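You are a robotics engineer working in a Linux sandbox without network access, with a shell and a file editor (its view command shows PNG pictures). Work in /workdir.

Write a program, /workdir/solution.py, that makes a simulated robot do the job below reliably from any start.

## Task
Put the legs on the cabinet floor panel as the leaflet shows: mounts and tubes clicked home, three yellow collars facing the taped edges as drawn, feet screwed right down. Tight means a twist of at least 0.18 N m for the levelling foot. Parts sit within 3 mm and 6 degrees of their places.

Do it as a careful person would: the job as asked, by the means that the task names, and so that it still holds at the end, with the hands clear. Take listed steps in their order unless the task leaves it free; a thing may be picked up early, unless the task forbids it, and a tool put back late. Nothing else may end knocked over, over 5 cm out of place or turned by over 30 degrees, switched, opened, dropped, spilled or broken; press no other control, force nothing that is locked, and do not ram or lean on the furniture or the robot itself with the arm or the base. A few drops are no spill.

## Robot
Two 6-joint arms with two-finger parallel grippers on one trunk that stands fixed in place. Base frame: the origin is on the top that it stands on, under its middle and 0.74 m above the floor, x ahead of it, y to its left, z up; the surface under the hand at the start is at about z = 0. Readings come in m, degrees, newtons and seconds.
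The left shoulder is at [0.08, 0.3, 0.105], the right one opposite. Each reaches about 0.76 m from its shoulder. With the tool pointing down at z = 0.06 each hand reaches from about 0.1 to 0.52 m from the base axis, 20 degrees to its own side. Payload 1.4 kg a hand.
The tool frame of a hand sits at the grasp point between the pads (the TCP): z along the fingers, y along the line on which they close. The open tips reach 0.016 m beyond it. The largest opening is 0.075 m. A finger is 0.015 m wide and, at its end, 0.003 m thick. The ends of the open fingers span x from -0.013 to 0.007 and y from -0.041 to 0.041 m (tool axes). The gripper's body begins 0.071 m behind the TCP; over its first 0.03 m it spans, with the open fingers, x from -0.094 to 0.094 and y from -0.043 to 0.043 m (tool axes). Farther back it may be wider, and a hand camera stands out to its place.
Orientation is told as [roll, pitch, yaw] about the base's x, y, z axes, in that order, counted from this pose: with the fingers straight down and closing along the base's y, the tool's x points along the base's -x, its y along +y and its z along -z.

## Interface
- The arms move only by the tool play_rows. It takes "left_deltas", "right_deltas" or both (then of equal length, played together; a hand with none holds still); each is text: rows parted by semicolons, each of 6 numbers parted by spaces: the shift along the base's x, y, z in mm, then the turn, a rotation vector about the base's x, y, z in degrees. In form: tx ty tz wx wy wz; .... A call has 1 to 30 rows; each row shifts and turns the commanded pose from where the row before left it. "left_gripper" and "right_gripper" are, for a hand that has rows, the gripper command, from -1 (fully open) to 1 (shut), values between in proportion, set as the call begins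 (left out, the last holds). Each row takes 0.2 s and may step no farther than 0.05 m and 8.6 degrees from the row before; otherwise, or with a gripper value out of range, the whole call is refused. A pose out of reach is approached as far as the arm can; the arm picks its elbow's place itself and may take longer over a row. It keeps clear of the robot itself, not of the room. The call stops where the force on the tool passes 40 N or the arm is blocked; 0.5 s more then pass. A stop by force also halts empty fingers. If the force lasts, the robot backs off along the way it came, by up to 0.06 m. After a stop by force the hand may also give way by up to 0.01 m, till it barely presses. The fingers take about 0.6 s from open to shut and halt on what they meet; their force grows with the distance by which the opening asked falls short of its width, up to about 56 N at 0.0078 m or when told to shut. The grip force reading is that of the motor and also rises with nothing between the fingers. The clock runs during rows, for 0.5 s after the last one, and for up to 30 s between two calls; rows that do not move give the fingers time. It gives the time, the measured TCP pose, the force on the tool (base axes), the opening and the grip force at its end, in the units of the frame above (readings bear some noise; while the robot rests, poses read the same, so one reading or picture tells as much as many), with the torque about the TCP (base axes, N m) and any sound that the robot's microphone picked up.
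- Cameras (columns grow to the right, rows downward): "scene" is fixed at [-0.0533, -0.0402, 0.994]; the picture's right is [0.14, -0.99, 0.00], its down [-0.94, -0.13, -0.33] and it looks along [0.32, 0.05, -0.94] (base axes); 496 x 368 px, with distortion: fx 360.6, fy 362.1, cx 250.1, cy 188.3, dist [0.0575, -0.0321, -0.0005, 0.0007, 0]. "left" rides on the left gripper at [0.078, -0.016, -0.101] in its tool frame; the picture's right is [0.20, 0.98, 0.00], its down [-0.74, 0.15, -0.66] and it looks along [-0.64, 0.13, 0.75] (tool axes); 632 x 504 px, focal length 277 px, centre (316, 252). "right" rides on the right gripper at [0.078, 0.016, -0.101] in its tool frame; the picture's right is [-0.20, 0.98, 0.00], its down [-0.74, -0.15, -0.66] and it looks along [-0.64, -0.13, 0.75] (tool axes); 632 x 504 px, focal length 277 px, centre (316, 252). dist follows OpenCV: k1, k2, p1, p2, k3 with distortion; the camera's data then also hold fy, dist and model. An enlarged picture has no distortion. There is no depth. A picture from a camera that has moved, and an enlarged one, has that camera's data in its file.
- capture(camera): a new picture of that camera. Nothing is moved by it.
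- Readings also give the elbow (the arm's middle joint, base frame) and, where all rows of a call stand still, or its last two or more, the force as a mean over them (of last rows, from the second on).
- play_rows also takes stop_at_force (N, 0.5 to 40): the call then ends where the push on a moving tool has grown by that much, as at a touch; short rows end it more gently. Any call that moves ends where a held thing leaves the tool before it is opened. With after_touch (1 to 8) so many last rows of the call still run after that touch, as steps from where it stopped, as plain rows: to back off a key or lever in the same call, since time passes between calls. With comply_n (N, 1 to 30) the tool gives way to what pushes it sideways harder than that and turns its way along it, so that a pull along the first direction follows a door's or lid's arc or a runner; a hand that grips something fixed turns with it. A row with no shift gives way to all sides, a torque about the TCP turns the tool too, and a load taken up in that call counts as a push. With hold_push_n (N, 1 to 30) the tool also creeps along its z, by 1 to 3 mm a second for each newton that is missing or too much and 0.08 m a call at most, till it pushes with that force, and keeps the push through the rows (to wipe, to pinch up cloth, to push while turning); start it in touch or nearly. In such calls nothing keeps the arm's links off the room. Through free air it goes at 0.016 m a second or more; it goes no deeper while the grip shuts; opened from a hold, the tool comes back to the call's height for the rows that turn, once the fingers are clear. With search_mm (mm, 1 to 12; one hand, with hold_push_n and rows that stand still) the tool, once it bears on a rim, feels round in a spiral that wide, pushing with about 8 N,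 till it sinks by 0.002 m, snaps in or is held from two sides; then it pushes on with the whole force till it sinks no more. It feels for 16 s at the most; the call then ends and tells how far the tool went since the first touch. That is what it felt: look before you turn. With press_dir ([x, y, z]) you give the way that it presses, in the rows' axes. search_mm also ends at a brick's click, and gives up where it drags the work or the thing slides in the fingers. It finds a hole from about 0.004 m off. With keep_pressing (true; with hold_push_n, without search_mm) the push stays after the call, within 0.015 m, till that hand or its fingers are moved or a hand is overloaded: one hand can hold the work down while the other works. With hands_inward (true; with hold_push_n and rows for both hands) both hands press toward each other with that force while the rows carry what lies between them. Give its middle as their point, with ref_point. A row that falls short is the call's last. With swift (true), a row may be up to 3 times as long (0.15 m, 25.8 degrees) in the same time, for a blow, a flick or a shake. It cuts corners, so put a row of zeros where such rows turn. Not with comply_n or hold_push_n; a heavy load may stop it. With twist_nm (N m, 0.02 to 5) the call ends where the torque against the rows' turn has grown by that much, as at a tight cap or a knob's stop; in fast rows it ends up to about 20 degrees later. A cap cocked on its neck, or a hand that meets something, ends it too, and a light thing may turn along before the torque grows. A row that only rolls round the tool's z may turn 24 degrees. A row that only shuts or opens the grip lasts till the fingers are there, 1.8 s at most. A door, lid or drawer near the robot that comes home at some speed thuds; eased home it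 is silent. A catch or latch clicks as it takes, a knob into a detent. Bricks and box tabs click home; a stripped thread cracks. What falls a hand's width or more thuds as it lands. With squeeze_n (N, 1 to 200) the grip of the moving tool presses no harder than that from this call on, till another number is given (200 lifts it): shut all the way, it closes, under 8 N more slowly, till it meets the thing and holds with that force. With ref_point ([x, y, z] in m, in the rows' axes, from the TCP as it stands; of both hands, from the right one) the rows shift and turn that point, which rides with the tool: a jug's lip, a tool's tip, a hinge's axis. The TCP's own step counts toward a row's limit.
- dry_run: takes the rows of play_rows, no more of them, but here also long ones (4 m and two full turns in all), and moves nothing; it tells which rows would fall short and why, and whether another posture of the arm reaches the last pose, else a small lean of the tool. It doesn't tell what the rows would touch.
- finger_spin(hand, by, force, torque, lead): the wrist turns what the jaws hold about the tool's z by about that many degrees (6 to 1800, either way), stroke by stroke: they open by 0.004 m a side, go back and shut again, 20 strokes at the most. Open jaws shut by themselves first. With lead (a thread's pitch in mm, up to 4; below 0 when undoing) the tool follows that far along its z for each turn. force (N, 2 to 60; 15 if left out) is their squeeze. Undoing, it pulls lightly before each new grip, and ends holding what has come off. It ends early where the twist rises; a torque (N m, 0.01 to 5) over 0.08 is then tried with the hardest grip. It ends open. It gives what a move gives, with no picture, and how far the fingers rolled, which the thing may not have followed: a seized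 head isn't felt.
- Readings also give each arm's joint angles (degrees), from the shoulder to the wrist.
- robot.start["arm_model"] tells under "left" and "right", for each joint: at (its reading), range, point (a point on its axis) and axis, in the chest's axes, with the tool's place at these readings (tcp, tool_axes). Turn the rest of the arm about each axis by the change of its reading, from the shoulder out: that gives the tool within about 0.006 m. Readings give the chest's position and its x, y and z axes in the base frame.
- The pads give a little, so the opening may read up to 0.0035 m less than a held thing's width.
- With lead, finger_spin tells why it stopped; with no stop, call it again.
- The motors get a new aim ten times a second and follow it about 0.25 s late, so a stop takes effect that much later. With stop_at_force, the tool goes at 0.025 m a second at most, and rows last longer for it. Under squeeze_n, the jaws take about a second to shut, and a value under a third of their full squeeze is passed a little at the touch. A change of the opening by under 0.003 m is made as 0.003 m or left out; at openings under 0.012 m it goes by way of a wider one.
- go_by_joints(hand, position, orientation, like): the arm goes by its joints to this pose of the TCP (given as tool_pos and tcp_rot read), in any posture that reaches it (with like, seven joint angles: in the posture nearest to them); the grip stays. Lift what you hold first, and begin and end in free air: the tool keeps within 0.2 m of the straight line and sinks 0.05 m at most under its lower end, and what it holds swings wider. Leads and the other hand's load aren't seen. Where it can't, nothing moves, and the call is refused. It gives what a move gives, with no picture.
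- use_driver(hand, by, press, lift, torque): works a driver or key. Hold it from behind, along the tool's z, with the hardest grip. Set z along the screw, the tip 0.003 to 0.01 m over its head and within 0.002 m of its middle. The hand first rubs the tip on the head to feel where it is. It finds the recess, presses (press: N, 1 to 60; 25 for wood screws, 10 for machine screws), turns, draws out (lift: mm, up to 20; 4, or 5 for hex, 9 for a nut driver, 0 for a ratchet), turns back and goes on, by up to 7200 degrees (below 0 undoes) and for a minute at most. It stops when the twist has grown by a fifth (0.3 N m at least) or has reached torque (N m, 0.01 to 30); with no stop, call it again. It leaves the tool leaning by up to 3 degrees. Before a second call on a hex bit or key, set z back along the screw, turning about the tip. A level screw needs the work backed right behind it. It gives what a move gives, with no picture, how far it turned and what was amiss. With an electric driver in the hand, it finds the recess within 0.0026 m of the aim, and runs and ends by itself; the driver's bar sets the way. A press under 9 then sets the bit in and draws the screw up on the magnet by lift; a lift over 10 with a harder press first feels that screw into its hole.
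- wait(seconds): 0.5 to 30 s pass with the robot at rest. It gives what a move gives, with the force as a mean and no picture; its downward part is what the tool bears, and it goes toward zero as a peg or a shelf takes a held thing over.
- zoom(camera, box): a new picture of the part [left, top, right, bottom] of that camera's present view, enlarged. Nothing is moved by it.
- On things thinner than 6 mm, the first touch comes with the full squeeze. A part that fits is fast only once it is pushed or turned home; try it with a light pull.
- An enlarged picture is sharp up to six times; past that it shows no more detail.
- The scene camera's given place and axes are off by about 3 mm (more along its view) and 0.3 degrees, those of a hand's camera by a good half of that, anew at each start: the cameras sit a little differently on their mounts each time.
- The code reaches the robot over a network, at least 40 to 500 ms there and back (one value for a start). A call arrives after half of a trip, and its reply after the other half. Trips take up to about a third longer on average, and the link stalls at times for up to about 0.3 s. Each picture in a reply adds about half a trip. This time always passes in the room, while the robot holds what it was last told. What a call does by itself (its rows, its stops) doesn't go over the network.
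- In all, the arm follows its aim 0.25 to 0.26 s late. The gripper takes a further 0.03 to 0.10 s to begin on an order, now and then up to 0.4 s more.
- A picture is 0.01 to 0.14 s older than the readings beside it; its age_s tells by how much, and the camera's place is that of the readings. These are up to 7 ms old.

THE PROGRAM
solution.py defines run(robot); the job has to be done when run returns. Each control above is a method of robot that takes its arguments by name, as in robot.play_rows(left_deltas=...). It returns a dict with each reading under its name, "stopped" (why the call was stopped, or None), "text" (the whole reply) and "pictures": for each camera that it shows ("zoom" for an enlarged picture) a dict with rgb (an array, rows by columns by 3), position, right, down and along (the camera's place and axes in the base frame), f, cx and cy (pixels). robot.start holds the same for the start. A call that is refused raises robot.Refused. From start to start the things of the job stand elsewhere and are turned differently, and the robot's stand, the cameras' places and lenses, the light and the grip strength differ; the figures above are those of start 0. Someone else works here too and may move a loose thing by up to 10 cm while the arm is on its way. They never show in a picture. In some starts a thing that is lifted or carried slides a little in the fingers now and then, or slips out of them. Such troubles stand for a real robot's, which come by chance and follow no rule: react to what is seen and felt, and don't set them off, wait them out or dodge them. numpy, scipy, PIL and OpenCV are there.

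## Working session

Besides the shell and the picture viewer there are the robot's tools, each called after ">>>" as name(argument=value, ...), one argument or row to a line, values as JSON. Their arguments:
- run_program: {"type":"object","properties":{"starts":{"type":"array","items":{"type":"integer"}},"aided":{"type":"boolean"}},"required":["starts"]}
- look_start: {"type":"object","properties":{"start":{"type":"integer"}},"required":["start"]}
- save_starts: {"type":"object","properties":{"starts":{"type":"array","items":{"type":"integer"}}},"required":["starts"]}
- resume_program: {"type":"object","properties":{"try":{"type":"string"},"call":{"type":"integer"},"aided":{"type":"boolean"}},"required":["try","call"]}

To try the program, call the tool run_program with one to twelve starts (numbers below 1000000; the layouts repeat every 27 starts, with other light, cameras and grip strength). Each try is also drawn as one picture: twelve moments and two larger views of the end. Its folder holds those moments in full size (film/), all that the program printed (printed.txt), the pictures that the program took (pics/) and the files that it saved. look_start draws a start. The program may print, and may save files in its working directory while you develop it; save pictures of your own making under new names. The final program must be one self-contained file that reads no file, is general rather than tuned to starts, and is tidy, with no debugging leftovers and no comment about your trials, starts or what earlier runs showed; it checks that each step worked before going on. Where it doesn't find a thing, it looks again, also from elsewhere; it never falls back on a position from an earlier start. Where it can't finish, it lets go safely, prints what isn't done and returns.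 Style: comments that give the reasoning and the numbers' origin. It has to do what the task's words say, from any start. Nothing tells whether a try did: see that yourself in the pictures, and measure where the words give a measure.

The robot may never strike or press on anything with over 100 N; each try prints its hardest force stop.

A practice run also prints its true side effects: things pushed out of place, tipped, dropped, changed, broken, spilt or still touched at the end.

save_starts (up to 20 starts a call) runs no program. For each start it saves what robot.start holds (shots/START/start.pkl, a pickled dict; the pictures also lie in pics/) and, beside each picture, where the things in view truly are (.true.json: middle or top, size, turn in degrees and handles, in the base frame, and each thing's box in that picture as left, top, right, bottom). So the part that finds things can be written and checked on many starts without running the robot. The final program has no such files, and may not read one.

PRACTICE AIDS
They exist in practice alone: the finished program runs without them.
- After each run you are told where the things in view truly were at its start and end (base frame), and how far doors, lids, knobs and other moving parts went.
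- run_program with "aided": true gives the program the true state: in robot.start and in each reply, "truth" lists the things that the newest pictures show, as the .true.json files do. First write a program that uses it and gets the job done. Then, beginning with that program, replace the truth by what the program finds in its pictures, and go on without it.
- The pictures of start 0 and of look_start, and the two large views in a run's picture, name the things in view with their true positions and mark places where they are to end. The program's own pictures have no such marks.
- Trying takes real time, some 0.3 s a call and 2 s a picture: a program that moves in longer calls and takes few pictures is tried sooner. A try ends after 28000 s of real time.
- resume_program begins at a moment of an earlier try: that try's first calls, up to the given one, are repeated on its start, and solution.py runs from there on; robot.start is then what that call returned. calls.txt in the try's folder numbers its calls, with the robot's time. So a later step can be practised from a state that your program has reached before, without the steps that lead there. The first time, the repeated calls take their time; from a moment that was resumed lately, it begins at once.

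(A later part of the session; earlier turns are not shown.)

```bash
cd /workdir && cat dev/i_job.py | head -520
```

```text
TALLEST = 0.11    # a tube, with a little to spare
# Looks at the panel's holes: m back and aside from its middle, height, turn and lean. They
# spread as widely as the work on the panel does, so that the fitted errors hold there.
CALIBRATION_LOOKS = [(0.06, 0, 0.2, 0, 16), (0.08, 0.06, 0.17, -35, 10), (0.02, 0.09, 0.19, -55, 25), (0, 0, 0.22, 0, 25),
                     (0.03, -0.09, 0.19, 55, 25), (0.08, -0.06, 0.17, 35, 10), (0.12, 0, 0.15, 0, 0), (0.05, 0, 0.15, 0, 30)]
# Looks round the table (the TCP's azimuth, outward, and distance from the arm's stand; the tool's
# turn), chosen so that the cameras' fields cover each side twice. The second round is for when
# something is still missing, and asks less of a find.
SURVEY_ROUNDS = [(1.25, [(-75, 0.21, 60), (-30, 0.25, 60), (-15, 0.21, 60), (-15, 0.21, 0), (0, 0.21, -60)]),
                 (1.08, [(-30, 0.25, -90), (-30, 0.25, -60), (0, 0.25, -60), (-5, 0.38, 0), (-35, 0.4, 0),
                         (-15, 0.25, 30), (0, 0.21, 60)])]
# Aims (mm, along and across the camera's view) for a part that is to drop in. The view is
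# least sure along itself, and the chamfers take up a good millimetre.
AIMS = [(0, 0), (1.5, 0), (-1.5, 0), (0, 0), (0, 1.5), (0, -1.5), (3, 0), (-3, 0), (0, 0), (2, 2), (-2, -2), (2, -2), (-2, 2)]
PITCH, THREAD = 0.003, 0.009    # the foot's thread is right-handed and three turns long
FREE_TURN = 1048    # degrees that a foot runs freely; it begins to bind at 1066 and stops at 1080
# 3 N sideways at a leg's top can lever its mount out of the catch, and a hard grip passes the
# wrist's friction on to it. So a foot is turned with a light squeeze (N), under a steadying push (N).
LIGHT, FIRM, STEADYING = 9, 18, 8    # pads carry a twist of about 0.04 N m for each newton of squeeze
MOST_STEPS, MOST_TROUBLES, MOST_REPEATS, MOST_PLANS = 90, 15, 4, 40    # the job takes about 30 steps
SWINGS = (20, 30, 40, 50, 60, 70)    # degrees to either side that a stroke on a foot may take


class Job:
    def __init__(self, robot):
        self.link = Link(robot)
        self.arms = [Arm(self.link, side, robot.start) for side in ("left", "right")]
        self.whole_scene, self.scene_fix = View(robot.start["pictures"]["scene"]), Pose()
        self.bench = Bench(flat_pose(0.32, 0.09, PANEL_TOP))
        self.bench.clutter += TALLEST
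        self.turned = [0.0] * 4    # the degrees by which each foot has been screwed in
        self.tight, self.aligned = set(), set()    # legs whose foot is tight, whose collar was seen to be right
        self.prepared, self.last_leg = False, 0
        self.stance = None    # (arm's side, tool pose) that is being gone for
        self.repeats = 0      # how often the present step has met with its last trouble
        self.doubts = set()

    # Getting about

    def travel(self, arm, goal, gap=None):
        """Go up, across and down to a pose; the fingers take the gap on the way across."""
        points, lowest = hand_points(arm, max(arm.gap, gap or 0)), 0.17    # an empty hand passes over everything
        if arm.part:
            points, lowest = np.vstack([points, arm.hold(np.vstack(SHAPES[arm.part.kind])[::3])]), min(arm.pose.p[2], goal.p[2])
        route = self.bench.route(arm, goal, points, self.bench.posts(arm.part), lowest)
        if route is None:
            raise Trouble("there is no clear way")
        rise, across, fall = route
        arm.follow(rise)
        arm.follow(across, gap)
        if fall:
            arm.settle(arm.kin.true_pose(across[-1]), 0.004)
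            arm.follow(fall)

    def park(self, arm):
        """Up and to its own side, but not beyond the mat, where other things stand."""
        pose = tool_pose((0.27, 0.33 * arm.outward, 0.23), 8 * arm.outward, 22)
        if norm(arm.pose.p - pose.p) > 0.04:
            self.travel(arm, pose)

    def take_turn(self, arm):
        for other in self.arms:
            if other is not arm:
                self.park(other)

    def gets_to(self, arm, pose, rise):
        """Make room for an arm and ask the robot whether it can take a stance; if not, plans leave that out."""
        self.take_turn(arm)
        if arm.would_reach(pose, rise):
            return True
        self.bench.setbacks.append((arm.side, pose, 30.0))
        return False

    # Looking

    def scene(self, points):
        view = View(self.link.enlarged("scene", self.whole_scene, points, 0.17), self.scene_fix)
        view.hidden = cover(view, [solid for arm in self.arms for solid in arm.links()], 3)
        return view

    def look(self, arm, points=None):
        view = arm.look(points)
        view.hidden |= cover(view, [solid for other in self.arms if other is not arm for solid in other.links()], 3)
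        return view

    def find_panel(self):
        """The panel as the scene camera first shows it fixes the frame that all else is measured in."""
        for reach in (0.21, 0.3, 0.4):
            guess = self.bench.panel
            panel = panel_in(self.scene(guess(reach / 0.133 * PANEL_SHAPE)), guess)
            if panel is not None:
                view = self.scene(panel(PANEL_SHAPE))
                panel = vote_for_panel(view, panel, 0.02, np.arange(-3, 3.1, 0.5))
                match = panel and match_holes(view, panel, 0.02)
                if match:
                    self.bench.panel, self.scene_fix = panel, match[0] * view.given.inv()
                    return
        raise Trouble("the panel isn't to be seen")

    def find_panel_again(self):
        """Look for the panel, with all that is fitted to it, up to 0.12 m from where it was."""
        panel, pieces = self.bench.panel, self.bench.pieces()
        view = self.scene(panel(2 * PANEL_SHAPE))
        steps = np.arange(-0.12, 0.121, 0.006)
        twists = np.array([[x, y, 0, 0, 0, turn] for x in steps for y in steps for turn in np.radians(range(-30, 31, 3))])
        outlines = visible_outlines(view, pieces, panel, np.zeros_like(view.hidden))
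        score = np.concatenate([sweep_outline(outlines, panel, some, 0.005) for some in np.array_split(twists, 20)])
        for start in (panel, panel.nudged(twists[score.argmax()])):
            freedom = freedom_about(start, start, (2, 2, 0.01), (0.01, 0.01, 1))
            pose, share, _ = fit_outline([view], pieces, start, freedom, (), (0, 1, 5), 0.0006)
            log('   panel again', pose.p * 1000, round(pose.yaw, 1), round(share, 2))
            if share > 0.55:
                self.bench.panel = flat_pose(*pose.p[:2], PANEL_TOP, pose.yaw)
                return

    def calibrate(self, arm):
        """Learn an arm's errors from pictures of the panel's holes; returns those pictures."""
        panel, taken, shots = self.bench.panel, [], []
        azimuth = arm.azimuth(panel.p)
        farther = 0.6 * max(norm((panel.p - arm.kin.base)[:2]) - 0.42, 0)

        def add_shot(view, q, direction, reach):
            view.pose = arm.kin.correction(q, direction) * view.given * arm.kin.camera_seat()
            match = match_holes(view, panel, reach)
            if match:
                shots.append((q, direction, view.given, *match))

        for back, aside, height, turn, lean in CALIBRATION_LOOKS:
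            point = panel.p + about_z(azimuth) @ [-back - farther, aside, height - PANEL_TOP]
            arm.follow(arm.between(arm.posture(), arm.within_reach(tool_pose(point, azimuth + turn, lean))))
            taken.append((self.look(arm), arm.q, arm.direction))
            add_shot(*taken[-1], 0.06)
            if len(shots) == 1:
                arm.kin.calibrate(shots)
                arm.note(arm.reply)
        # With the errors roughly known, the holes are found in the pictures that failed at first.
        for _ in range(2):
            if shots:
                misfits = arm.kin.calibrate(shots)
            shots.clear()
            for shot in taken:
                add_shot(*shot, 0.03)
        if len(shots) < 4:
            raise Trouble(f"the {arm.side} camera doesn't make out the holes")
        arm.note(arm.reply)
        log('cal', arm.side, misfits, arm.kin.errors[22:25] * 1000)
        save('shots' + arm.side, None, shots=[(q, d, g.p, g.R, s.p, s.R, w) for q, d, g, s, w in shots])
        return [view for view, _, _ in taken]

    def survey(self, views=()):
        """Find the loose parts and map what else is on the table."""
        bench, views, known = self.bench, list(views), self.bench.loose if self.prepared else None
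        wanted, fitted = [kind for kind in HANDLING for _ in bench.open_legs(kind)], solids_of(bench.fitted_parts())
        halves = {arm: bench.panel(prism(rectangle(-260, 280, -40 * arm.outward, 420 * arm.outward), 0, 50)) for arm in self.arms}
        for least, looks in SURVEY_ROUNDS:
            for arm in self.arms:
                self.take_turn(arm)
                views.append(self.scene(halves[arm]))
                for azimuth, distance, turn in looks:
                    point = arm.kin.base * [1, 1, 0] + about_z(azimuth * arm.outward) @ [distance, 0, 0.19]
                    self.travel(arm, tool_pose(point, (azimuth + turn) * arm.outward, 0), FULL_GAP)
                    views.append(self.look(arm))
                    if (azimuth, distance, turn) == looks[0]:    # the arm now hides other things
                        views.append(self.scene(halves[arm]))
            bench.edge = max(bench.edge, table_edge(views))
            bench.loose = loose_parts(views, wanted, bench.panel, fitted, known, least)
            log('survey', len(bench.loose), len(wanted), bench.edge, [(p.kind[0], *np.round(p.pose.p * 1000).astype(int).tolist(), *([p.lie, round(p.ground().yaw)] * p.fallen)) for p in bench.loose])
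            if len(bench.loose) == len(wanted):
                break
        save_all('survey', views)
        bench.clutter = clutter_heights(views, solids_of(bench.loose) + [bench.panel(PANEL_SHAPE)])

    def sight_panel(self, arm, leg):
        """The panel's pose as this hand sees it near a leg, and the picture.

        What is left of the arm's errors goes into this pose, and so cancels in the next short move."""
        bench, view = self.bench, self.look(arm)
        others = solids_of(bench.loose)
        for spread in (2.0, 5.0):
            freedom = freedom_about(bench.panel, bench.seat("mount", leg), (spread, spread, 1), (0.15, 0.15, 0.4 * spread))
            pose, share, length = fit_outline([view], bench.pieces(), bench.panel, freedom, others, (0, 1, 5), 0.0003)
            log('   panel', round(share, 2), round(length, 2), 1000 * (pose(LEG_PLACES[leg]) - bench.panel(LEG_PLACES[leg])), round(pose.yaw - bench.panel.yaw, 2))
            save('panel', view, fits=[(solids, pose) for _, solids in bench.pieces()])
            if share > 0.5 and length > 0.15:
                bench.panel = flat_pose(*pose.p[:2], PANEL_TOP, pose.yaw)
                return pose, view
        raise Moved("the panel isn't where it was")

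    def sight_held(self, arm):
        """Measure how the part lies in the fingers; it may have slid."""
        part = arm.part
        view = self.look(arm, np.vstack(part.solids()))
        # Against a background of its own colour a part has no edge.
        alike = solids_of(other for other in self.bench.fitted_parts() + self.bench.loose
                          if other is not part and COLOURS[other.kind] == COLOURS[part.kind])
        fits = []
        for spread in (1.5, 4.5):
            freedom = freedom_about(part.pose, arm.pose, (spread, 1.2, spread), (0.7, 1.7 * spread, 0))
            freedom[5] = np.r_[0, 0, 0, part.pose.R[:, 2] * np.radians(2 * spread)]
            sweep = (0, 2, 4, 5) if part.kind == "collar" else (0, 1, 2, 4)
            fits.append(fit_outline([view], part.pieces(), part.pose, freedom, alike, sweep))
            if fits[-1][1] > 0.75:
                break
        pose, share, length = max(fits, key=lambda fit: fit[1])
        log('   held', round(share, 2), round(length, 2), 1000 * (pose.p - part.pose.p) @ arm.pose.R, np.degrees(part.pose.twist_to(pose)[3:]) @ arm.pose.R, 'y', round(1000 * (arm.pose.inv() * pose)([0, 0, HANDLING[part.kind].grasp])[1], 2))
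        save('held', view, fits=[(SHAPES[part.kind], pose)])
        if share < 0.4:
            raise Trouble(f"the {part.kind} can't be made out in the fingers")
        if share > 0.8 and not part.fallen:    # the part's axis marks the middle between the pads
            beside = (arm.pose.inv() * pose)([0, 0, HANDLING[part.kind].grasp])[1]
            arm.kin.jaws = arm.kin.jaws.shifted([0, 0.5 * np.clip(beside, -0.003, 0.003), 0])
            arm.note(arm.reply)
        part.pose, arm.hold = pose, arm.pose.inv() * pose

    def sight_loose(self, arm, part):
        """Measure a part from close by, and see that the others are still in their places."""
        bench, view = self.bench, self.look(arm)
        everything = bench.loose + bench.fitted_parts()
        others = solids_of(other for other in everything if other is not part)
        freedom = freedom_about(part.pose, part.ground(), (3.5, 3.5, 1.5), (0.3, 2 if part.fallen else 0.3, 5))
        pose, share, length = fit_outline([view], part.pieces(), part.pose, freedom, others, (0, 1, 5), 0.0002)
        log('   loose', round(share, 2), round(length, 2), 1000 * (pose.p - part.pose.p), round(pose.yaw - part.pose.yaw, 1))
        save('loose', view, fits=[(SHAPES[part.kind], pose)])
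        if share < 0.45 or length < 0.05 or is_gone(view, Part(part.kind, pose), others):
            bench.loose.remove(part)
            raise Moved(f"a {part.kind} isn't where it was")
        part.pose = pose
        if self.repeats > 1:    # surveys have shown twice over what this check took for gone
            return
        for picture in (view, self.scene(np.array([other.pose.p for other in everything] + list(bench.panel(PANEL_SHAPE))))):
            for other in bench.loose:
                if other is not part and is_gone(picture, other, solids_of(rest for rest in everything if rest is not other)):
                    save('gone', picture, fits=[(SHAPES[other.kind], other.pose)])
                    bench.loose.remove(other)
                    raise Moved(f"a {other.kind} isn't where it was")

    # Handling

    def pick(self, arm, part, grasp):
        self.stance = (arm.side, part.pose * grasp)
        self.travel(arm, (part.pose * grasp).raised(HOVER), opening_for(part))
        for _ in range(3):
            arm.settle((part.pose * grasp).raised(HOVER), 0.003)
            before = part.pose
            self.sight_loose(arm, part)
            if norm(part.pose.p - before.p) < 0.006:
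                break
        target = part.pose * grasp
        arm.settle(target.raised(HOVER - 0.008), 0.0015)
        arm.line(target, 0.008)
        arm.settle(target, 0.0012, 3)
        # The fingers centre it between them.
        hold = arm.pose.inv() * part.pose
        arm.grip(0)
        log('   grip', arm.gap, arm.force, 1000 * arm.pose.twist_to(target)[:3])
        if not -0.004 < arm.gap - HANDLING[part.kind].width < (0.018 if part.fallen else 0.004):
            raise Trouble(f"the fingers missed a {part.kind}")
        arm.part, arm.hold = part, hold.shifted([0, -hold(grasp.p)[1], 0])

    def let_go(self, arm):
        opening, arm.part = opening_for(arm.part), None
        arm.grip(opening)

    def set_down(self, arm, pose):
        """Set the held part on the table or the panel. One that was fallen has to be looked for afterwards."""
        part, self.stance = arm.part, (arm.side, pose * arm.hold.inv())
        self.travel(arm, (pose * arm.hold.inv()).raised(0.025))
        self.sight_held(arm)
        arm.settle((pose * arm.hold.inv()).raised(0.004), 0.0015)
        arm.sink(0.008)
        self.let_go(arm)
        if part.fallen:
            self.bench.loose.remove(part)
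        else:
            part.pose = flat_pose(*part.pose.p[:2], pose.p[2], part.pose.yaw)

    def insert(self, arm, leg, goal):
        """Lower the held part into its place until it bears; returns how high (m) it stands above home."""
        part, place = arm.part, self.bench.panel.inv() * goal
        entry, self.stance = HANDLING[part.kind].entry, (arm.side, goal * arm.hold.inv())
        self.travel(arm, (goal * arm.hold.inv()).raised(entry + 0.02))
        for attempt, aim in enumerate(AIMS):
            if aim == (0, 0):
                arm.settle((goal * arm.hold.inv()).raised(entry + 0.012), 0.002)
                self.sight_held(arm)
                goal = self.sight_panel(arm, leg)[0] * place
            aside = about_z(heading(arm.pose.R[:, 1]) - 90) @ np.r_[aim, 0] / 1000
            arm.settle((goal * arm.hold.inv()).shifted(aside).raised(entry + 0.003), 0.0008, 5)
            log('   aim', aim, 1000 * (part.pose.p - goal.p))
            # A thread would jerk a held foot sideways as it takes, so a foot is let go 0.007 m above it.
            lowest = arm.pose.p[2] - (part.pose.p[2] - goal.p[2]) + THREAD + 0.008
            sunk = arm.sink(entry + 0.003, lowest if part.kind == "foot" else 0.0)
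            height = part.pose.p[2] - goal.p[2]
            log('   sunk', round(1000 * sunk), 1000 * (part.pose.p - goal.p), arm.force)
            if height < entry - max(0.0045, 0.25 * entry):
                return height
            arm.shift(sunk)
        raise Trouble(f"a {part.kind} doesn't go in")

    def fit(self, arm, leg, goal):
        """Bring the held part home; a foot is only set on its thread."""
        part, bench = arm.part, self.bench
        self.last_leg = leg
        height = self.insert(arm, leg, goal)
        clicks = max(self.link.clicks, self.clicks_due()) + 1
        # From here on it stays where it is, whatever happens.
        arm.part = None
        bench.loose.remove(part)
        bench.fitted[leg][part.kind] = Pose().raised(THREAD if part.kind == "foot" else 0)
        self.turned[leg] = 0.0
        if part.kind in ("mount", "tube"):
            arm.press(part.pose.p, lambda: self.link.clicks >= clicks)
        elif part.kind == "collar" and height > 0.002:
            arm.press(part.pose.p, lambda: arm.force[2] > 8)
        log('   home', round(1000 * ((arm.pose * arm.hold).p - goal.p)[2], 1), arm.force, self.link.clicks)
        arm.grip(HANDLING[part.kind].opening)

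    def clicks_due(self):
        return sum(kind in parts for parts in self.bench.fitted for kind in ("mount", "tube"))

    def stance_at(self, kind, leg, swings=(0,)):
        """The best arm and grasp for a fitted part, and which of the swings (degrees both ways) it allows."""
        bench, pose = self.bench, self.bench.pose_of(kind, leg)
        # Where pressing is the whole purpose, the strongest stance is wanted.
        push = 40 if kind in ("mount", "tube") else HANDLING[kind].push
        for _ in range(MOST_PLANS):
            costs = bench.stances(self.arms, kind, pose, 0.025, bench.posts(but_leg=leg), push) + grasp_costs(kind)
            # A short swing means many grips, and each is a chance to nudge the leg.
            costs = np.array([np.max([np.roll(costs, turn // 10, axis=2) for turn in range(-swing, swing + 1, 10)], axis=0)
                              + 150 / max(swing, 10) for swing in swings])
            if np.isinf(costs.min()):
                break
            s, a, b, k = np.unravel_index(costs.argmin(), costs.shape)
            log('   stance', self.arms[a].side, LEANS[b], 10 * k, swings[s], round(costs.min(), 1))
            if all(self.gets_to(self.arms[a], pose * grasp_on(kind, 10 * k + turn, LEANS[b]), 0.01) for turn in {-swings[s], swings[s]}):
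                return self.arms[a], grasp_on(kind, 10 * k, LEANS[b]), swings[s]
        raise Trouble(f"a {kind} is out of reach")

    def sight_fitted(self, arm, kind, leg):
        """Measure a fitted part's height and turn. Returns the motion that takes things from their
        places on the bench to where this hand sees them, and how much of the part's outline agreed."""
        bench = self.bench
        panel, view = self.sight_panel(arm, leg)
        seen = panel * bench.panel.inv()
        part = Part(kind, seen * bench.pose_of(kind, leg))
        others = solids_of(Part(name, seen * bench.pose_of(name, other)) for other, parts in enumerate(bench.fitted) for name in parts
                           if name == "foot" != kind or (COLOURS[name] == COLOURS[kind] and (name, other) != (kind, leg)))
        if kind == "collar":
            others.append((seen * bench.pose_of("tube", leg))(TUBE_NECK))
        fits = []
        for turn in (0, 35, -35, 70, -70, 105, -105, 140, -140, 180) if kind == "collar" else (0,):
            start = part.pose * flat_pose(0, 0, 0, turn)
            freedom = freedom_about(start, start, (0.5, 0.5, 3), (0.6, 0.6, 7))
            fits.append(fit_outline([view], part.pieces(), start, freedom, others, (2, 5), 0.0002))
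            if fits[0][1] > 0.7:
                break
        pose, share, length = max(fits, key=lambda fit: fit[1])
        offset = (seen * bench.seat(kind, leg)).inv() * pose
        log('   fitted', kind, leg, round(share, 2), round(length, 2), 1000 * offset.p, round(offset.yaw, 1))
        save('fitted', view, fits=[(SHAPES[kind], pose)])
        if share > 0.55:
            bench.fitted[leg][kind] = flat_pose(0, 0, max(offset.p[2], 0), offset.yaw if kind == "collar" else 0)
        return seen, share

    def reach_round(self, kind, leg, swings=(0,)):
        """Bring open fingers down round a fitted part; returns the arm, the grasp and the swing."""
        arm, grasp, swing = self.stance_at(kind, leg, swings)
        if kind == "tube":    # above a collar
            grasp = grasp.raised(0.01)
        self.last_leg, self.stance = leg, (arm.side, self.bench.pose_of(kind, leg) * grasp)
        self.aligned.discard(leg)
        self.travel(arm, (self.bench.pose_of(kind, leg) * grasp).raised(0.028), HANDLING[kind].opening)
        seen, share = self.sight_fitted(arm, kind, leg)
        if share < 0.2:
            raise Trouble(f"a fitted {kind} isn't in its place")
        target = seen * self.bench.pose_of(kind, leg) * grasp
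        arm.settle(target.raised(0.024), 0.0015)
        arm.line(target, 0.008)
        return arm, grasp, swing

    def take_hold(self, arm, kind, leg, grasp, squeeze=200):
        """Shut the fingers on a fitted part without pushing it sideways; returns a point on its axis.

        The picture is taken in the very posture of the grip, where the arm's errors cancel best."""
        pose = self.sight_fitted(arm, kind, leg)[0] * self.bench.pose_of(kind, leg) * grasp
        arm.settle(pose, 0.0025, 6, off_centre=0.0005)
        log('   aimed', 1000 * (arm.pose.p - pose.p) @ pose.R, np.degrees(pose.twist_to(arm.pose)[3:]))
        arm.grip(0, squeeze)
        log('   hold', 1000 * (arm.pose.p - pose.p) @ pose.R, arm.gap, arm.force)
        if abs(arm.gap - HANDLING[kind].width) > 0.004:
            raise Trouble(f"the fingers missed a fitted {kind}")
        return pose.p

    def grip_foot(self, arm, leg, grasp, turn):
        """Turn the open fingers round a foot by some degrees from a grasp, grip it there and steady the leg."""
        grasp = flat_pose(0, 0, 0, turn) * grasp
        start = self.bench.pose_of("foot", leg) * grasp
        arm.orbit(arm.pose.p, wrap(start.yaw - arm.pose.yaw), arm.pose.p[2] - start.p[2])
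        axis = self.take_hold(arm, "foot", leg, grasp, LIGHT if self.turned[leg] < FREE_TURN else FIRM)
        arm.bear(axis, STEADYING)
        return axis

    def turn_foot(self, arm, leg, axis, degrees, **options):
        """Screw a gripped foot in (or out, below 0); False if twist_nm ended it."""
        bench, yaw = self.bench, arm.pose.yaw
        free = arm.orbit(axis, -degrees, PITCH * degrees / 360, **options)
        turned = wrap(yaw - arm.pose.yaw - degrees) + degrees
        self.turned[leg] = max(self.turned[leg] + turned, 0.0)
        bench.fitted[leg]["foot"] = Pose().raised(np.clip(bench.height("foot", leg) - PITCH * turned / 360, 0, THREAD))
        log('      turn', round(turned, 1), round(self.turned[leg]), free, arm.force, arm.torque, 1000 * (arm.pose.p - axis), self.link.clicks)
        return free

    def release_foot(self, arm):
        """Open as the push is taken off: sooner the hand would drop, later the leg would stand unsteadied."""
        arm.bear(arm.pose.p, 0.0, HANDLING["foot"].opening)

    def stroke(self, arm, leg, axis, room):
        """Turn a gripped foot by up to room degrees; True once it is tight.

        A stop by twist takes the steadying push off with a jerk, so the turns are counted and the
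        last of them made in small steps. The stop only guards against a wrong count."""
        start, left = self.turned[leg], FREE_TURN - self.turned[leg]
        if not -55 < left <= 0 and not self.turn_foot(arm, leg, axis, min(left + 5, room) if left > 0 else room, twist_nm=0.24):
            room, start, self.turned[leg] = room - (self.turned[leg] - start), FREE_TURN + 5, FREE_TURN + 5
            arm.bear(axis, STEADYING)
        # The wrist adds 0.17 N m for each degree that the foot doesn't follow. Binding takes 0.3 N m.
        for _ in range(50):
            if not -55 < FREE_TURN - self.turned[leg] <= 0 or self.turned[leg] - start > room + 3:
                break
            self.turn_foot(arm, leg, axis, 1.3, squeeze_n=FIRM)
            if arm.torque[2] > 0.42:
                return True
        return False

    def screw(self, leg):
        """Screw a foot down by strokes round its axis, and tighten it."""
        arm, grasp, swing = self.reach_round("foot", leg, SWINGS)
        for _ in range(900 // swing):    # five turns
            tight = self.stroke(arm, leg, self.grip_foot(arm, leg, grasp, swing), 2 * swing)
            self.release_foot(arm)
            if self.link.clicks < self.clicks_due():
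                self.bench.setbacks.append((*self.stance, 5.0))
                return
            if tight:
                self.sight_fitted(arm, "foot", leg)
                if self.bench.height("foot", leg) < 0.0025:
                    self.tight.add(leg)
                    if len(self.tight) == 4:    # work on one leg may have nudged another's collar
                        self.aligned.clear()
                    return
                break
        self.unscrew(leg)
        raise Trouble("a foot didn't go right down")

    def unscrew(self, leg):
        """Screw a foot out and stand it on the table."""
        bench = self.bench
        arm, grasp, swing = self.reach_round("foot", leg, SWINGS)
        self.tight.discard(leg)
        if self.turned[leg] < 30:    # it won't turn back from the very start of its thread
            self.turn_foot(arm, leg, self.grip_foot(arm, leg, grasp, swing), 2 * swing, twist_nm=0.24)
            self.release_foot(arm)
        # Half a turn more than it went in makes sure that the thread is free.
        for _ in range(int((self.turned[leg] + 180) / (2 * swing)) + 1):
            self.turn_foot(arm, leg, self.grip_foot(arm, leg, grasp, -swing), -2 * swing, twist_nm=0.9)
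            self.release_foot(arm)
        # Drawn out while it turns, it doesn't drag the leg along.
        axis = self.grip_foot(arm, leg, grasp, -swing)
        foot = Part("foot", arm.pose * (flat_pose(0, 0, 0, -swing) * grasp).inv())
        arm.bear(axis, 0.0)
        arm.hold = arm.pose.inv() * foot.pose
        arm.orbit(axis, 2 * swing, -0.024)
        arm.part, foot.pose = foot, arm.pose * arm.hold
        del bench.fitted[leg]["foot"]
        bench.loose.append(foot)
        self.put_back(arm)

    def press_leg(self, leg):
        """Press a leg home again. Through a foot the catch doesn't take, so that comes off first."""
        fitted = self.bench.fitted[leg]
        if "foot" in fitted:
            self.unscrew(leg)
        kind = "tube" if "tube" in fitted else "mount"
        arm, grasp, _ = self.reach_round(kind, leg)
        arm.press(self.take_hold(arm, kind, leg, grasp), lambda: self.link.clicks >= self.clicks_due())
        arm.grip(HANDLING[kind].opening)
        for name in fitted:
            fitted[name] = Pose(R=fitted[name].R)

    def secure(self):
        """Press legs until as many catches have been heard to take as there are."""
        for leg in sorted(range(4), key=lambda leg: (leg != self.last_leg, "foot" in self.bench.fitted[leg])):
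            if self.link.clicks < self.clicks_due() and self.bench.fitted[leg]:
                self.press_leg(leg)
        if self.link.clicks < self.clicks_due():
            self.doubts.add("a mount or tube wasn't heard to click home")
        self.link.clicks = self.clicks_due()

    def collar_error(self, leg):
        """Look at a collar from up to three sides; the degrees by which it is turned from its place."""
        bench, errors = self.bench, []
        seat = bench.seat("collar", leg)
        arm = min(self.arms, key=lambda arm: norm(seat.p - arm.kin.base))
        self.take_turn(arm)
        for turn in (-40, 0, 40):
            azimuth = arm.azimuth(seat.p) + turn * arm.outward
            self.travel(arm, tool_pose(seat.p * [1, 1, 0] + about_z(azimuth) @ [-0.03, 0, 0.18], azimuth, 20), FULL_GAP)
            if self.sight_fitted(arm, "collar", leg)[1] > 0.55:
                errors.append(bench.fitted[leg]["collar"].yaw)
                if abs(errors[0]) < 2:
                    break
        if not errors:
            raise Trouble("a fitted collar can't be made out")
        return np.median(errors)

    def align(self, leg):
        """See that a collar is down and faces its edge, and set it right if it doesn't.
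```

```bash
cd /workdir && sed -n 519,670p dev/i_job.py; cat dev/x_dev.py
```

```text
        """See that a collar is down and faces its edge, and set it right if it doesn't.

        Of the 6 degrees allowed, 2 go to the measurement; less still before the foot is in the way."""
        bench, error = self.bench, self.collar_error(leg)
        log('   collar', leg, round(error, 1), round(1000 * bench.height("collar", leg), 1))
        if abs(error) < (4.5 if "foot" in bench.fitted[leg] else 3) and bench.height("collar", leg) < 0.0028:
            self.aligned.add(leg)
            return
        if "foot" in bench.fitted[leg]:
            self.unscrew(leg)
        bench.fitted[leg]["collar"] = flat_pose(0, 0, bench.height("collar", leg), error)
        arm, grasp, _ = self.reach_round("collar", leg)
        axis = self.take_hold(arm, "collar", leg, grasp, 20)
        arm.press(axis, lambda: arm.force[2] > 5)
        error = error + wrap(bench.fitted[leg]["collar"].yaw - error) / 2
        arm.orbit(axis, -np.clip(error, -30, 30))
        arm.grip(HANDLING["collar"].opening)
        bench.fitted[leg]["collar"] = flat_pose(0, 0, 0, error - np.clip(error, -30, 30))

    # The job

    def carry(self, kind):
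        """Fit a part of a kind, or else bring one to where it can be fitted from."""
        for _ in range(MOST_PLANS):
            move = self.bench.next_move(self.arms, kind)
            if move is None or (self.gets_to(move.arm, move.part.pose * move.grasp, HOVER)
                                and self.gets_to(move.arm, move.goal * move.grasp, HANDLING[kind].entry + 0.012)):
                break
            move = None
        if move is None:
            raise Trouble(f"there is no {kind} within reach")
        log('MOVE', kind, move.leg, move.arm.side, round(move.cost, 1), 1000 * move.part.pose.p, 'lean', round(np.degrees(np.arccos(-move.grasp.R[2, 2]))), 't', move.arm.reply['time'], 'plans', _, move.part.lie, 'goal', 1000 * move.goal.p, round(move.goal.tilt))
        self.pick(move.arm, move.part, move.grasp)
        if move.leg is None:
            self.set_down(move.arm, move.goal)
        else:
            self.fit(move.arm, move.leg, move.goal)
        if move.part.fallen:
            self.survey()

    def wanting(self):
        """What is still to be done, in the leaflet's order: (what is wrong, the remedy, its arguments)."""
        bench = self.bench
        jobs = [("a catch is open", self.secure, ())] if self.link.clicks < self.clicks_due() else []
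        for kind in HANDLING:
            if kind == "foot":
                jobs += [("a foot isn't tight", self.screw, (leg,)) for leg in range(4)
                         if "foot" in bench.fitted[leg] and leg not in self.tight]
                jobs += [("a collar isn't checked", self.align, (leg,)) for leg in COLLAR_YAWS
                         if "collar" in bench.fitted[leg] and leg not in self.aligned]
            jobs += [(f"a {kind} isn't fitted", self.carry, (kind,)) for _ in bench.open_legs(kind)]
        return jobs

    def put_back(self, arm):
        """Set the held part down as it lay before, wherever that is easiest."""
        part, bench = arm.part, self.bench
        points, posts = hand_points(arm, opening_for(part)), bench.posts(part)
        poses = bench.resting_poses(part, part.lie)
        if not poses:
            raise Trouble(f"there is no room for a {part.kind}")
        costs = [bench.stance_cost(arm, pose * arm.hold.inv(), 0.025, points, posts) + bench.regret(arm, pose * arm.hold.inv())
                 for pose in poses]
        self.set_down(arm, poses[int(np.argmin(costs))])

    def free_hands(self):
        for arm in self.arms:
            arm.bear(arm.pose.p, 0.0)
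            if arm.part and arm.gap < HANDLING[arm.part.kind].width - 0.012:
                self.bench.loose.remove(arm.part)
                arm.part = None
            if not arm.part:
                arm.grip(arm.opening)
            self.park(arm)

    def recover(self):
        """Free the hands and look the table over again."""
        self.free_hands()
        self.find_panel_again()
        for arm in self.arms:
            if arm.part:
                self.put_back(arm)
        self.survey()

    def prepare(self):
        """Find the panel, learn the arms' errors from it, and find the parts."""
        for arm in self.arms:
            if arm.pose.p[2] < 0.15:    # the hands start low among the parts
                arm.line(tool_pose(arm.pose.p + [-0.03, 0, 0.06], 0, 15))
            arm.kin.errors = arm.kin.ERROR_MEAN.copy()
            arm.note(arm.reply)
            self.park(arm)
        self.find_panel()
        views, panel = [], self.bench.panel
        for arm in self.arms:
            views += self.calibrate(arm)
            self.park(arm)
        self.find_panel_again()
        if norm(self.bench.panel.p - panel.p) > 0.004:
            raise Trouble("the panel was moved")
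        self.bench.panel = panel
        self.survey(views)
        self.prepared = True

    def work(self):
        """Take the next wanting step until none is left; after a trouble, look again first."""
        shaken, troubles = False, []
        for _ in range(MOST_STEPS):
            checkpoint(self)
            self.stance = None
            try:
                if not self.prepared:
                    self.prepare()
                elif shaken:
                    self.recover()
                shaken = False
                if not self.wanting():
                    return
                _, remedy, arguments = self.wanting()[0]
                self.bench.worked_out.clear()
                remedy(*arguments)
                self.repeats = 0
            except Trouble as trouble:
                print(f"Looking again: {trouble}.")
                log('TROUBLE', trouble)
                if self.stance and not isinstance(trouble, Moved):
                    self.bench.setbacks.append((*self.stance, 15.0))
                shaken = True
                troubles.append((str(trouble), len(self.wanting())))
                self.repeats = troubles.count(troubles[-1])
                if len(troubles) > MOST_TROUBLES or self.repeats > MOST_REPEATS:
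                    return

    def finish(self):
        """Put down what is held, take the hands clear and tell how the job stands."""
        for arm in self.arms:
            steps = [lambda: arm.part and self.put_back(arm)] * 2 + [lambda: arm.part and arm.sink(0.25)]
            for step in steps + [lambda: self.let_go(arm) if arm.part else arm.grip(arm.opening), lambda: self.park(arm)]:
                with contextlib.suppress(Trouble):
                    step()
        faults = sorted(self.doubts | {fault for fault, _, _ in self.wanting()})
        print(f"Not done: {'; '.join(faults)}." if faults else "Done: four legs are clicked home, with their collars and tight feet.")


def run(robot):
    job = Job(robot)
    job.work()
    job.finish()


import pickle,time,traceback,copy
LOG=open('log.txt','w')
np.set_printoptions(precision=2,suppress=True,linewidth=250)
def log(*a): print(*[round(float(x),4) if isinstance(x,np.floating) else x for x in a],file=LOG,flush=True)
SAVED=[]; CALLS=[0]; POINTS=[]; RESUME=None
def save(name,view,fits=(),**k):
    name=f'{CALLS[0]}{name}'
    if view is None: SAVED.append(dict(name=name,**k)); return
    SAVED.append(dict(name=name,jpg=cv2.imencode('.png',view.rgb)[1],hid=cv2.imencode('.png',view.hidden)[1],f=view.f,cx=view.centre[0],cy=view.centre[1],p=view.pose.p,R=view.pose.R,gp=view.given.p,gR=view.given.R,fits=[(s,P.p,P.R) for s,P in fits],**k))
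def save_all(name,views):
    for i,v in enumerate(views): save(f'{name}{i}',v)
def plain(x):
    if isinstance(x,(Pose,Part,Bench,Kinematics,Arm,View,Job,Link)): return ('@',type(x).__name__,{k:plain(v) for k,v in vars(x).items() if k not in('robot','link','worked_out','reply','shades','masks')})
    if isinstance(x,list): return [plain(v) for v in x]
    if isinstance(x,tuple): return tuple(plain(v) for v in x)
    if isinstance(x,dict): return {k:plain(v) for k,v in x.items()}
    return copy.copy(x)
def unplain(x):
    if isinstance(x,tuple) and len(x)==3 and isinstance(x[0],str) and x[0]=='@':
        o=object.__new__(globals()[x[1]]); vars(o).update({k:unplain(v) for k,v in x[2].items()}); return o
    if isinstance(x,list): return [unplain(v) for v in x]
    if isinstance(x,tuple): return tuple(unplain(v) for v in x)
    if isinstance(x,dict): return {k:unplain(v) for k,v in x.items()}
    return x
def checkpoint(job):
    log('@',CALLS[0],'cpu',round(time.process_time()),'real',round(time.time()-T0)); s=plain(job); s[2]['whole_scene'][2]['rgb']=None
    for a in s[2]['arms']: a[2]['lens'][2]['rgb']=None; a[2]['lens'][2]['hidden']=None
    s[2]['bench'][2]['clutter']=s[2]['bench'][2]['clutter'].astype(np.float16)
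    POINTS.append((CALLS[0],s,job.link.clicks)); pickle.dump(POINTS,open('points.pkl','wb'))
TRUE={}
def truth_log(truth):
    for t in truth:
        if 'panel' in t['name']: TRUE['panel']=flat_pose(*t['centre'][:2],0,t['yaw']+90)
    if 'panel' not in TRUE: return
    for t in truth:
        if t['name'] in('leg mount','leg tube','plinth collar','levelling foot'):
            P=TRUE['panel'].inv()*flat_pose(*t['centre'],t['yaw']+90)
            if 'collar' in t['name']: P=P.shifted(P.R[:,0]*.0067)
            for leg,at in enumerate(LEG_PLACES):
                if norm((P.p-at)[:2])<.004 and 'foot' not in t['name']:
                    now=np.r_[1000*(P.p-at),P.yaw]; k=(t['name'],leg)
                    if k not in TRUE or abs(wrap(now[3]-TRUE[k][3]))>.5: TRUE[k]=now; log('        true',CALLS[0],*k,now)
class Counting:
    def __init__(s,r): s.r=r; s.start=r.start; s.Refused=r.Refused
    def __getattr__(s,n):
        def f(**k):
            r=getattr(s.r,n)(**k); CALLS[0]+=1
            if r.get('truth'): truth_log(r['truth'])
            for key in r:
                if key=='stopped' and r[key] or not(key.startswith(('left_','right_','chest')) or key in('taken','stopped','text','time','stops so far','pictures','truth','arm_model') or 'joints allow' in key or 'times; it' in key or 'stopped in row' in key or 'in reach' in key): log('   !',CALLS[0],key[:150],':',str(r[key])[:200])
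            return r
        return f
T0=time.time(); plain_run=run
def run(robot):
    robot=Counting(robot)
    try:
        if RESUME is None: return plain_run(robot)
        n,s,clicks=[p for p in pickle.load(open(f'/workdir/runs/{RESUME[0]}/points.pkl','rb')) if p[0]==RESUME[1]][-1]
        job=unplain(s); job.link=Link(robot); job.link.clicks=clicks; [vars(job.bench).setdefault(*kv) for kv in dict(setbacks=[],edge=.4,worked_out={}).items()]; [vars(job).setdefault(*kv) for kv in dict(repeats=0,prepared=True,aligned=set(),doubts=set(),turned=[0.]*4,last_leg=0).items()]; CALLS[0]=n
        for a in job.arms:
            if a.part: a.part=min(job.bench.loose,key=lambda p:norm(p.pose.p-a.part.pose.p))
        for a in job.arms: a.link=job.link; vars(a.kin).setdefault('jaws',Pose()); a.wound=0.; vars(a).setdefault('opening',.075); a.note(robot.wait(seconds=.5))
        resumed(job)
    except Exception: log(traceback.format_exc())
    finally: pickle.dump(SAVED,open('views.pkl','wb')); log('end',CALLS[0],'cpu',round(time.process_time()),'real',round(time.time()-T0))
def resumed(job): job.work(); job.finish()
```

```bash
cd /workdir && cat dev/a_geom.py dev/d_fit.py dev/e_parts.py
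```

```text
import collections
import contextlib
import functools
import itertools
import re

import cv2
import numpy as np
from scipy.optimize import least_squares
from scipy.spatial.transform import Rotation

UP = np.array([0.0, 0.0, 1.0])
TOOL_DOWN = np.diag([-1.0, 1.0, -1.0])    # tool axes at roll = pitch = yaw = 0


def rot(vector):
    """Rotation matrix of a rotation vector (radians)."""
    return cv2.Rodrigues(np.asarray(vector, float))[0]


def rotvec(matrix):
    return Rotation.from_matrix(matrix).as_rotvec()


def about_z(degrees):
    return rot([0.0, 0.0, np.radians(degrees)])


def wrap(degrees, period=360.0):
    return (degrees + period / 2) % period - period / 2


def heading(vector):
    return np.degrees(np.arctan2(vector[1], vector[0]))


def norm(vector):
    return float(np.linalg.norm(vector))


def angle_about(axis, a, b):
    """The turn (radians) about the axis from direction a to direction b."""
    across = [axis[1] * a[2] - axis[2] * a[1], axis[2] * a[0] - axis[0] * a[2], axis[0] * a[1] - axis[1] * a[0]]
    return np.arctan2(b @ across, a @ b - (a @ axis) * (b @ axis))


class Pose:
    """A rigid frame: origin p and axes R (as columns)."""

    def __init__(self, p=(0, 0, 0), R=None):
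        self.p = np.array(p, float)
        self.R = np.eye(3) if R is None else np.array(R, float)

    def __mul__(self, other):
        return Pose(self.p + self.R @ other.p, self.R @ other.R)

    def __call__(self, points):
        return np.asarray(points, float) @ self.R.T + self.p

    def inv(self):
        return Pose(-self.R.T @ self.p, self.R.T)

    def shifted(self, shift):
        return Pose(self.p + shift, self.R)

    def raised(self, height):
        return Pose(self.p + height * UP, self.R)

    def nudged(self, twist):
        """Shifted by twist[:3] and turned about its own origin by twist[3:], both in base axes."""
        return Pose(self.p + twist[:3], rot(twist[3:]) @ self.R)

    def twist_to(self, other):
        return np.r_[other.p - self.p, rotvec(other.R @ self.R.T)]

    def turned_about(self, point, turn):
        return Pose(point + turn @ (self.p - point), turn @ self.R)

    @property
    def yaw(self):
        return heading(self.R[:, 0])

    @property
    def tilt(self):
        return np.degrees(np.arccos(np.clip(self.R[2, 2], -1, 1)))


def flat_pose(x, y, z, yaw=0.0):
    return Pose((x, y, z), about_z(yaw))


def tool_pose(point, azimuth, lean):
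    """Fingers leaning from straight down toward the azimuth; the pads stay upright."""
    return Pose(point, about_z(azimuth) @ rot([0.0, -np.radians(lean), 0.0]) @ TOOL_DOWN)


class View:
    """A picture without distortion, with the camera's corrected pose (right, down, along)."""

    def __init__(self, picture, fix=Pose()):
        self.rgb = np.ascontiguousarray(picture["rgb"])
        self.f = float(picture["f"])
        self.centre = np.array([picture["cx"], picture["cy"]], float)
        axes = np.array([picture["right"], picture["down"], picture["along"]], float).T
        self.given = Pose(picture["position"], Rotation.from_matrix(axes).as_matrix())
        self.pose = fix * self.given
        self.size = np.array(self.rgb.shape[1::-1])
        self.shades, self.masks = {}, {}
        self.hidden = np.zeros(self.rgb.shape[:2], np.uint8)    # 1 where the robot is in the way

    def project(self, points, pose=None):
        pose = pose or self.pose
        local = (np.asarray(points, float) - pose.p) @ pose.R
        return local[..., :2] / np.maximum(local[..., 2:], 1e-3) * self.f + self.centre

    def depth(self, points):
        return (points - self.pose.p) @ self.pose.R[:, 2]

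    def scale(self, point):
        """Pixels a metre at a point; nothing of interest is nearer than the fingertips."""
        return self.f / max(self.depth(point), 0.12)

    def rays(self, pixels):
        flat = (np.asarray(pixels, float) - self.centre) / self.f
        return np.concatenate([flat, np.ones(flat.shape[:-1] + (1,))], -1) @ self.pose.R.T

    def on_plane(self, pixels, z):
        rays = self.rays(pixels)
        return self.pose.p + rays * (z - self.pose.p[2]) / np.minimum(rays[..., 2:], -1e-3)

    def inside(self, pixels, border=2):
        return np.all((pixels > border) & (pixels < self.size - 1 - border), axis=-1)


OUTLINE_STEP = 0.002


def prism(outline, z0, z1):
    """Corners (m) of an upright convex solid; the arguments are in mm."""
    outline = np.asarray(outline, float)
    return np.vstack([np.c_[outline, np.full(len(outline), z)] for z in (z0, z1)]) / 1000


def circle(radius, x=0.0, y=0.0, start=0.0, end=360.0, count=36):
    angles = np.radians(np.linspace(start, end, count, endpoint=end - start < 360))
    return np.c_[x + radius * np.cos(angles), y + radius * np.sin(angles)]


def rectangle(x0, x1, y0, y1):
    return np.array([[x0, y0], [x1, y0], [x1, y1], [x0, y1]], float)


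def lathe(*profile, x=0.0, y=0.0):
    """A convex turned solid from (radius, z) pairs in mm."""
    return np.vstack([np.c_[circle(radius, x, y), np.full(36, z)] for radius, z in profile]) / 1000


def hull_of(pixels):
    """Indices of a point set's outline, clockwise in the picture."""
    return cv2.convexHull(pixels.astype(np.float32), returnPoints=False)[:, 0]


def cover(view, solids, grow=0):
    """Mask of the pixels that convex solids (corners in the base frame) cover."""
    mask = np.zeros(view.rgb.shape[:2], np.uint8)
    for solid in solids:
        depth = view.depth(solid)
        if depth.max() > 0.02:
            pixels = np.clip(view.project(solid[depth > 0.01]), -20000, 20000)
            cv2.fillConvexPoly(mask, np.round(pixels[hull_of(pixels)] * 8).astype(np.int32), 1, shift=3)
    return cv2.dilate(mask, np.ones((2 * grow + 1,) * 2)) if grow else mask


def outline(view, solids, pose):
    """Points (in the part's frame) along its silhouette, with their outward normals in the picture."""
    points, normals, hulls = [], [], []
    for solid in solids:
        solid = solid[view.depth(pose(solid)) > 0.03]
        if len(solid) < 3:
            continue
        pixels = view.project(pose(solid))
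        order = hull_of(pixels)
        corners, pixels = solid[order], pixels[order]
        hulls.append(pixels)
        steps, sides = np.roll(corners, -1, 0) - corners, np.roll(pixels, -1, 0) - pixels
        run = np.r_[0, np.cumsum(np.linalg.norm(sides, axis=1))]
        stride = OUTLINE_STEP * view.scale(pose(corners.mean(0)))
        at = np.arange(stride / 2, run[-1], stride)
        k = np.searchsorted(run, at, side="right") - 1
        length = (run[k + 1] - run[k])[:, None]
        points.append(corners[k] + steps[k] * (at - run[k])[:, None] / length)
        normals.append(sides[k][:, ::-1] * [1, -1] / length)
    points, normals = np.vstack([np.empty((0, 3))] + points), np.vstack([np.empty((0, 2))] + normals)
    shown = view.inside(view.project(pose(points)), 4)
    points, normals = points[shown], normals[shown]
    # A point is on the silhouette if the spot just outside it belongs to none of the solids.
    beyond, free = view.project(pose(points)) + 1.5 * normals, np.ones(len(points), bool)
    for pixels in hulls:
        outward = (np.roll(pixels, -1, 0) - pixels)[:, ::-1] * [1, -1]
        free &= (beyond @ outward.T > (pixels * outward).sum(1)).any(1)
    return points[free], normals[free]


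def sample(image, pixels):
    grid = pixels.astype(np.float32).reshape(-1, pixels.shape[-2], 2)
    return cv2.remap(image, grid, None, cv2.INTER_LINEAR, borderMode=cv2.BORDER_REPLICATE).reshape(pixels.shape[:-1])


def shade(view, colour):
    """A picture in which a thing of this colour is higher than what surrounds it.

    Logarithms make the edges equally strong in light and in shadow."""
    if colour not in view.shades:
        red, green, blue = np.log(cv2.GaussianBlur(view.rgb.astype(np.float32), (0, 0), 0.7) + 8).transpose(2, 0, 1)
        view.shades[colour] = {"black": -green, "white": (red + blue) / 2, "yellow": red - blue}[colour]
    return view.shades[colour]


def find_edges(view, colour, pixels, normals, reach):
    """Along each normal, the offset (pixels) of the best fall in shade, and the fall's height."""
    offsets = np.arange(-reach - 1.0, reach + 1.5, 0.5)
    line = np.mean([sample(shade(view, colour), (pixels + side * normals[:, ::-1] * [1, -1])[:, None]
                           + offsets[:, None] * normals[:, None]) for side in (-1.5, 0, 1.5)], axis=0)
    # The place is taken from plain brightness: in logarithms it would lean to the dark side.
    fall = line[:, :-4] - line[:, 4:]
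    k = (fall * np.exp(-(offsets[2:-2] / (1.5 * reach)) ** 2)).argmax(1)
    rows = np.arange(len(k))[:, None]
    near = np.clip(k[:, None] + np.arange(-2, 7), 0, len(offsets) - 1)
    plain = line[rows, near] if colour == "yellow" else np.exp(line[rows, near] * (-1 if colour == "black" else 1))
    slope = np.abs(np.diff(plain, axis=1)) ** 2 + 1e-9
    middles = (offsets[near[:, 1:]] + offsets[near[:, :-1]]) / 2
    return (slope * middles).sum(1) / slope.sum(1), fall[rows[:, 0], k]


def edge_support(view, colour, pixels, normals, width):
    """0 to 1 at each pixel: how clearly the shade falls across it along the normal."""
    image = shade(view, colour)
    fall = sample(image, pixels - width * normals) - sample(image, pixels + width * normals)
    return np.clip(fall / 0.35, -0.3, 1.0)


def visible_outlines(view, pieces, pose, hidden):
    """For each (colour, solids) of a thing, the outline that neither the mask nor a later piece hides."""
    found = []
    for colour, solids in pieces[::-1]:
        points, normals = outline(view, solids, pose)
        columns, rows = np.round(view.project(pose(points))).astype(int).T
        good = hidden[rows, columns] == 0
        if good.any():
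            found.append((view, colour, points[good], normals[good]))
        if len(pieces) > 1:
            hidden = hidden | cover(view, [pose(solid) for solid in solids], 2)
    return found


def sweep_outline(outlines, pose, twists, width):
    """For each twist of the thing, the number of outline points within width (m) of an edge."""
    turns = Rotation.from_rotvec(twists[:, 3:]).as_matrix() @ pose.R
    score = np.zeros(len(twists))
    for view, colour, points, normals in outlines:
        every = len(points) // 60 + 1
        moved = points[::every] @ turns.transpose(0, 2, 1) + (pose.p + twists[:, :3])[:, None]
        score += every * edge_support(view, colour, view.project(moved), normals[::every],
                                      max(1.2, width * view.scale(pose.p))).sum(1)
    return score


def fit_outline(views, pieces, pose, freedom, others=(), sweep=(), slack=0.00012):
    """Refine a thing's pose so that its silhouette lies on the pictures' edges.

    freedom: rows of twists (about the thing's origin), each one standard deviation long.
    others: solids that hide the thing or merge with it.
    sweep: rows of freedom to be searched first, over three deviations either way.
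    slack: how well (m) the model and the cameras' poses can be expected to agree.
    Returns the pose, the share of the visible silhouette that lies on an edge, and its length (m)."""
    start, x = pose, np.zeros(len(freedom))
    masks = [view.hidden | cover(view, others, int(0.001 * view.scale(pose.p)) + 1) for view in views]

    def outlines_at(where):
        return [found for view, mask in zip(views, masks) for found in visible_outlines(view, pieces, where, mask)]

    if sweep:
        outlines, span, width = outlines_at(pose), 3.0, 0.0025
        for _ in range(3):
            trials = np.tile(x, (9 ** len(sweep), 1))
            trials[:, list(sweep)] += list(itertools.product(np.linspace(-span, span, 9), repeat=len(sweep)))
            score = sweep_outline(outlines, start, trials @ freedom, width) - 0.1 * (trials ** 2).sum(1)
            x, span, width = trials[score.argmax()], span / 3, width / 2
    for reach in (0.003, 0.0015, 0.001, 0.001):
        pose, rows, misses, strong = start.nudged(x @ freedom), [], [], []
        for view, colour, points, normals in outlines_at(pose):
            pixels, scale = view.project(pose(points)), view.scale(pose.p)
            offsets, heights = find_edges(view, colour, pixels, normals, max(2, round((reach + slack) * scale)))
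            noise = 0.2 + slack * scale    # pixels
            moves = [view.project(pose.nudged(0.01 * twist)(points)) - pixels for twist in freedom]
            rows.append((np.array(moves) * normals).sum(2).T / 0.01 / noise)
            misses.append(offsets / noise)
            strong.append(np.clip(heights / 0.3, 0, 1) * (heights > 0.08))
        if sum(map(len, rows)) < 12:
            return start, 0.0, 0.0
        rows, misses, strong = np.vstack(rows), np.concatenate(misses), np.concatenate(strong)
        step = np.zeros(len(x))
        for tolerance in (6.0, 4.0, 2.5, 2.0, 2.0):
            weights = 0.3 * strong / (1 + ((misses - rows @ step) / tolerance) ** 2) ** 2
            step = np.linalg.solve(rows.T * weights @ rows + np.eye(len(x)), rows.T * weights @ misses - x)
        x = x + step
    share = float(np.mean(strong * (np.abs(misses - rows @ step) < 2.5)))
    return start.nudged(x @ freedom), share, len(rows) * OUTLINE_STEP


def freedom_about(pose, frame, shifts, turns):
    """Twists of a thing that may shift (mm) along and turn (degrees) about a frame's axes."""
    rows = [np.r_[axis * size / 1000, 0, 0, 0] for axis, size in zip(frame.R.T, shifts)]
    for axis, size in zip(frame.R.T, turns):
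        turn = axis * np.radians(size)
        rows.append(np.r_[np.cross(turn, pose.p - frame.p), turn])
    return np.array(rows)


# Each part's origin is on its axis, in the face that it stands on; sizes in mm, measured in
# close pictures. A collar's plate looks along its -x.
def rounded_square(half, radius):
    inner = half - radius
    return np.vstack([circle(radius, inner * np.sign(np.cos(np.radians(a + 45))),
                             inner * np.sign(np.sin(np.radians(a + 45))), a, a + 90, 6) for a in (0, 90, 180, 270)])


COLLAR_PLATE = prism(rectangle(-31.1, -27.5, -20, 20), 0, 24)
SHAPES = {
    "mount": [np.vstack([prism(rounded_square(29, 7), 9.4, 12.5), prism(rounded_square(28.5, 7), 9, 13)]),
              lathe((22.5, 13), (22.5, 34.4), (21.9, 35))]
    + [lathe((2.8, 0), (3.8, 1.5), (3.8, 9), x=1000 * x, y=1000 * y) for x, y, _ in PEG_PLACES],
    "tube": [lathe((17, 0), (18, 1), (18, 103.4), (17.4, 104)), lathe((20.5, 57), (21, 57.5), (21, 61.5), (20.5, 62))],
    "collar": [prism(np.vstack([circle(22.3, 0, 0, a, a + 23.7, 4), circle(18.6, 0, 0, a, a + 23.7, 2)]), 0, 14.7)
               for a in 37.8 + 23.7 * np.arange(12)]
    + [COLLAR_PLATE, prism(rectangle(-27.5, -21.3, -4, 4), 0, 14.7)],
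    "foot": [lathe((25.7, 27), (26.7, 28), (26.7, 38.8), (25.7, 41)), lathe((11.3, 0), (13, 2), (13, 27))],
}
TUBE_NECK = lathe((17.5, 77), (17.5, 104))    # what stands out of a collar and hides its far side
HEIGHTS = {"mount": 0.035, "tube": 0.104, "collar": 0.024, "foot": 0.041}
COLOURS = {"mount": "black", "tube": "black", "collar": "yellow", "foot": "black"}
PANEL_SHAPE = prism(rectangle(-133, 133, -132, 132), -18, 0)
PANEL_FACE = np.linspace(PANEL_SHAPE[4:], np.roll(PANEL_SHAPE[4:], 1, 0), 12, endpoint=False).reshape(-1, 3)
# Cuts through a finger at the tool's z: its span in x and its thickness (mm), measured from the other hand's camera.
FINGER_CUTS = np.array([(-72, -90, 10, 30), (-56, -90, 10, 30), (-30, -42, 9, 12), (16, -6, 6, 3)])


def hand_solids(gap):
    """Fingers and body in the tool's frame."""
    solids = [prism(rectangle(-92, 10, -43, 43), -101, -71)]
    for side in (1, -1):
        rings = [prism(rectangle(x0, x1, side * 500 * gap, side * (500 * gap + thick)), z, z)[:4] for z, x0, x1, thick in FINGER_CUTS]
        solids += [np.vstack(pair) for pair in zip(rings, rings[1:])]
    return solids
```

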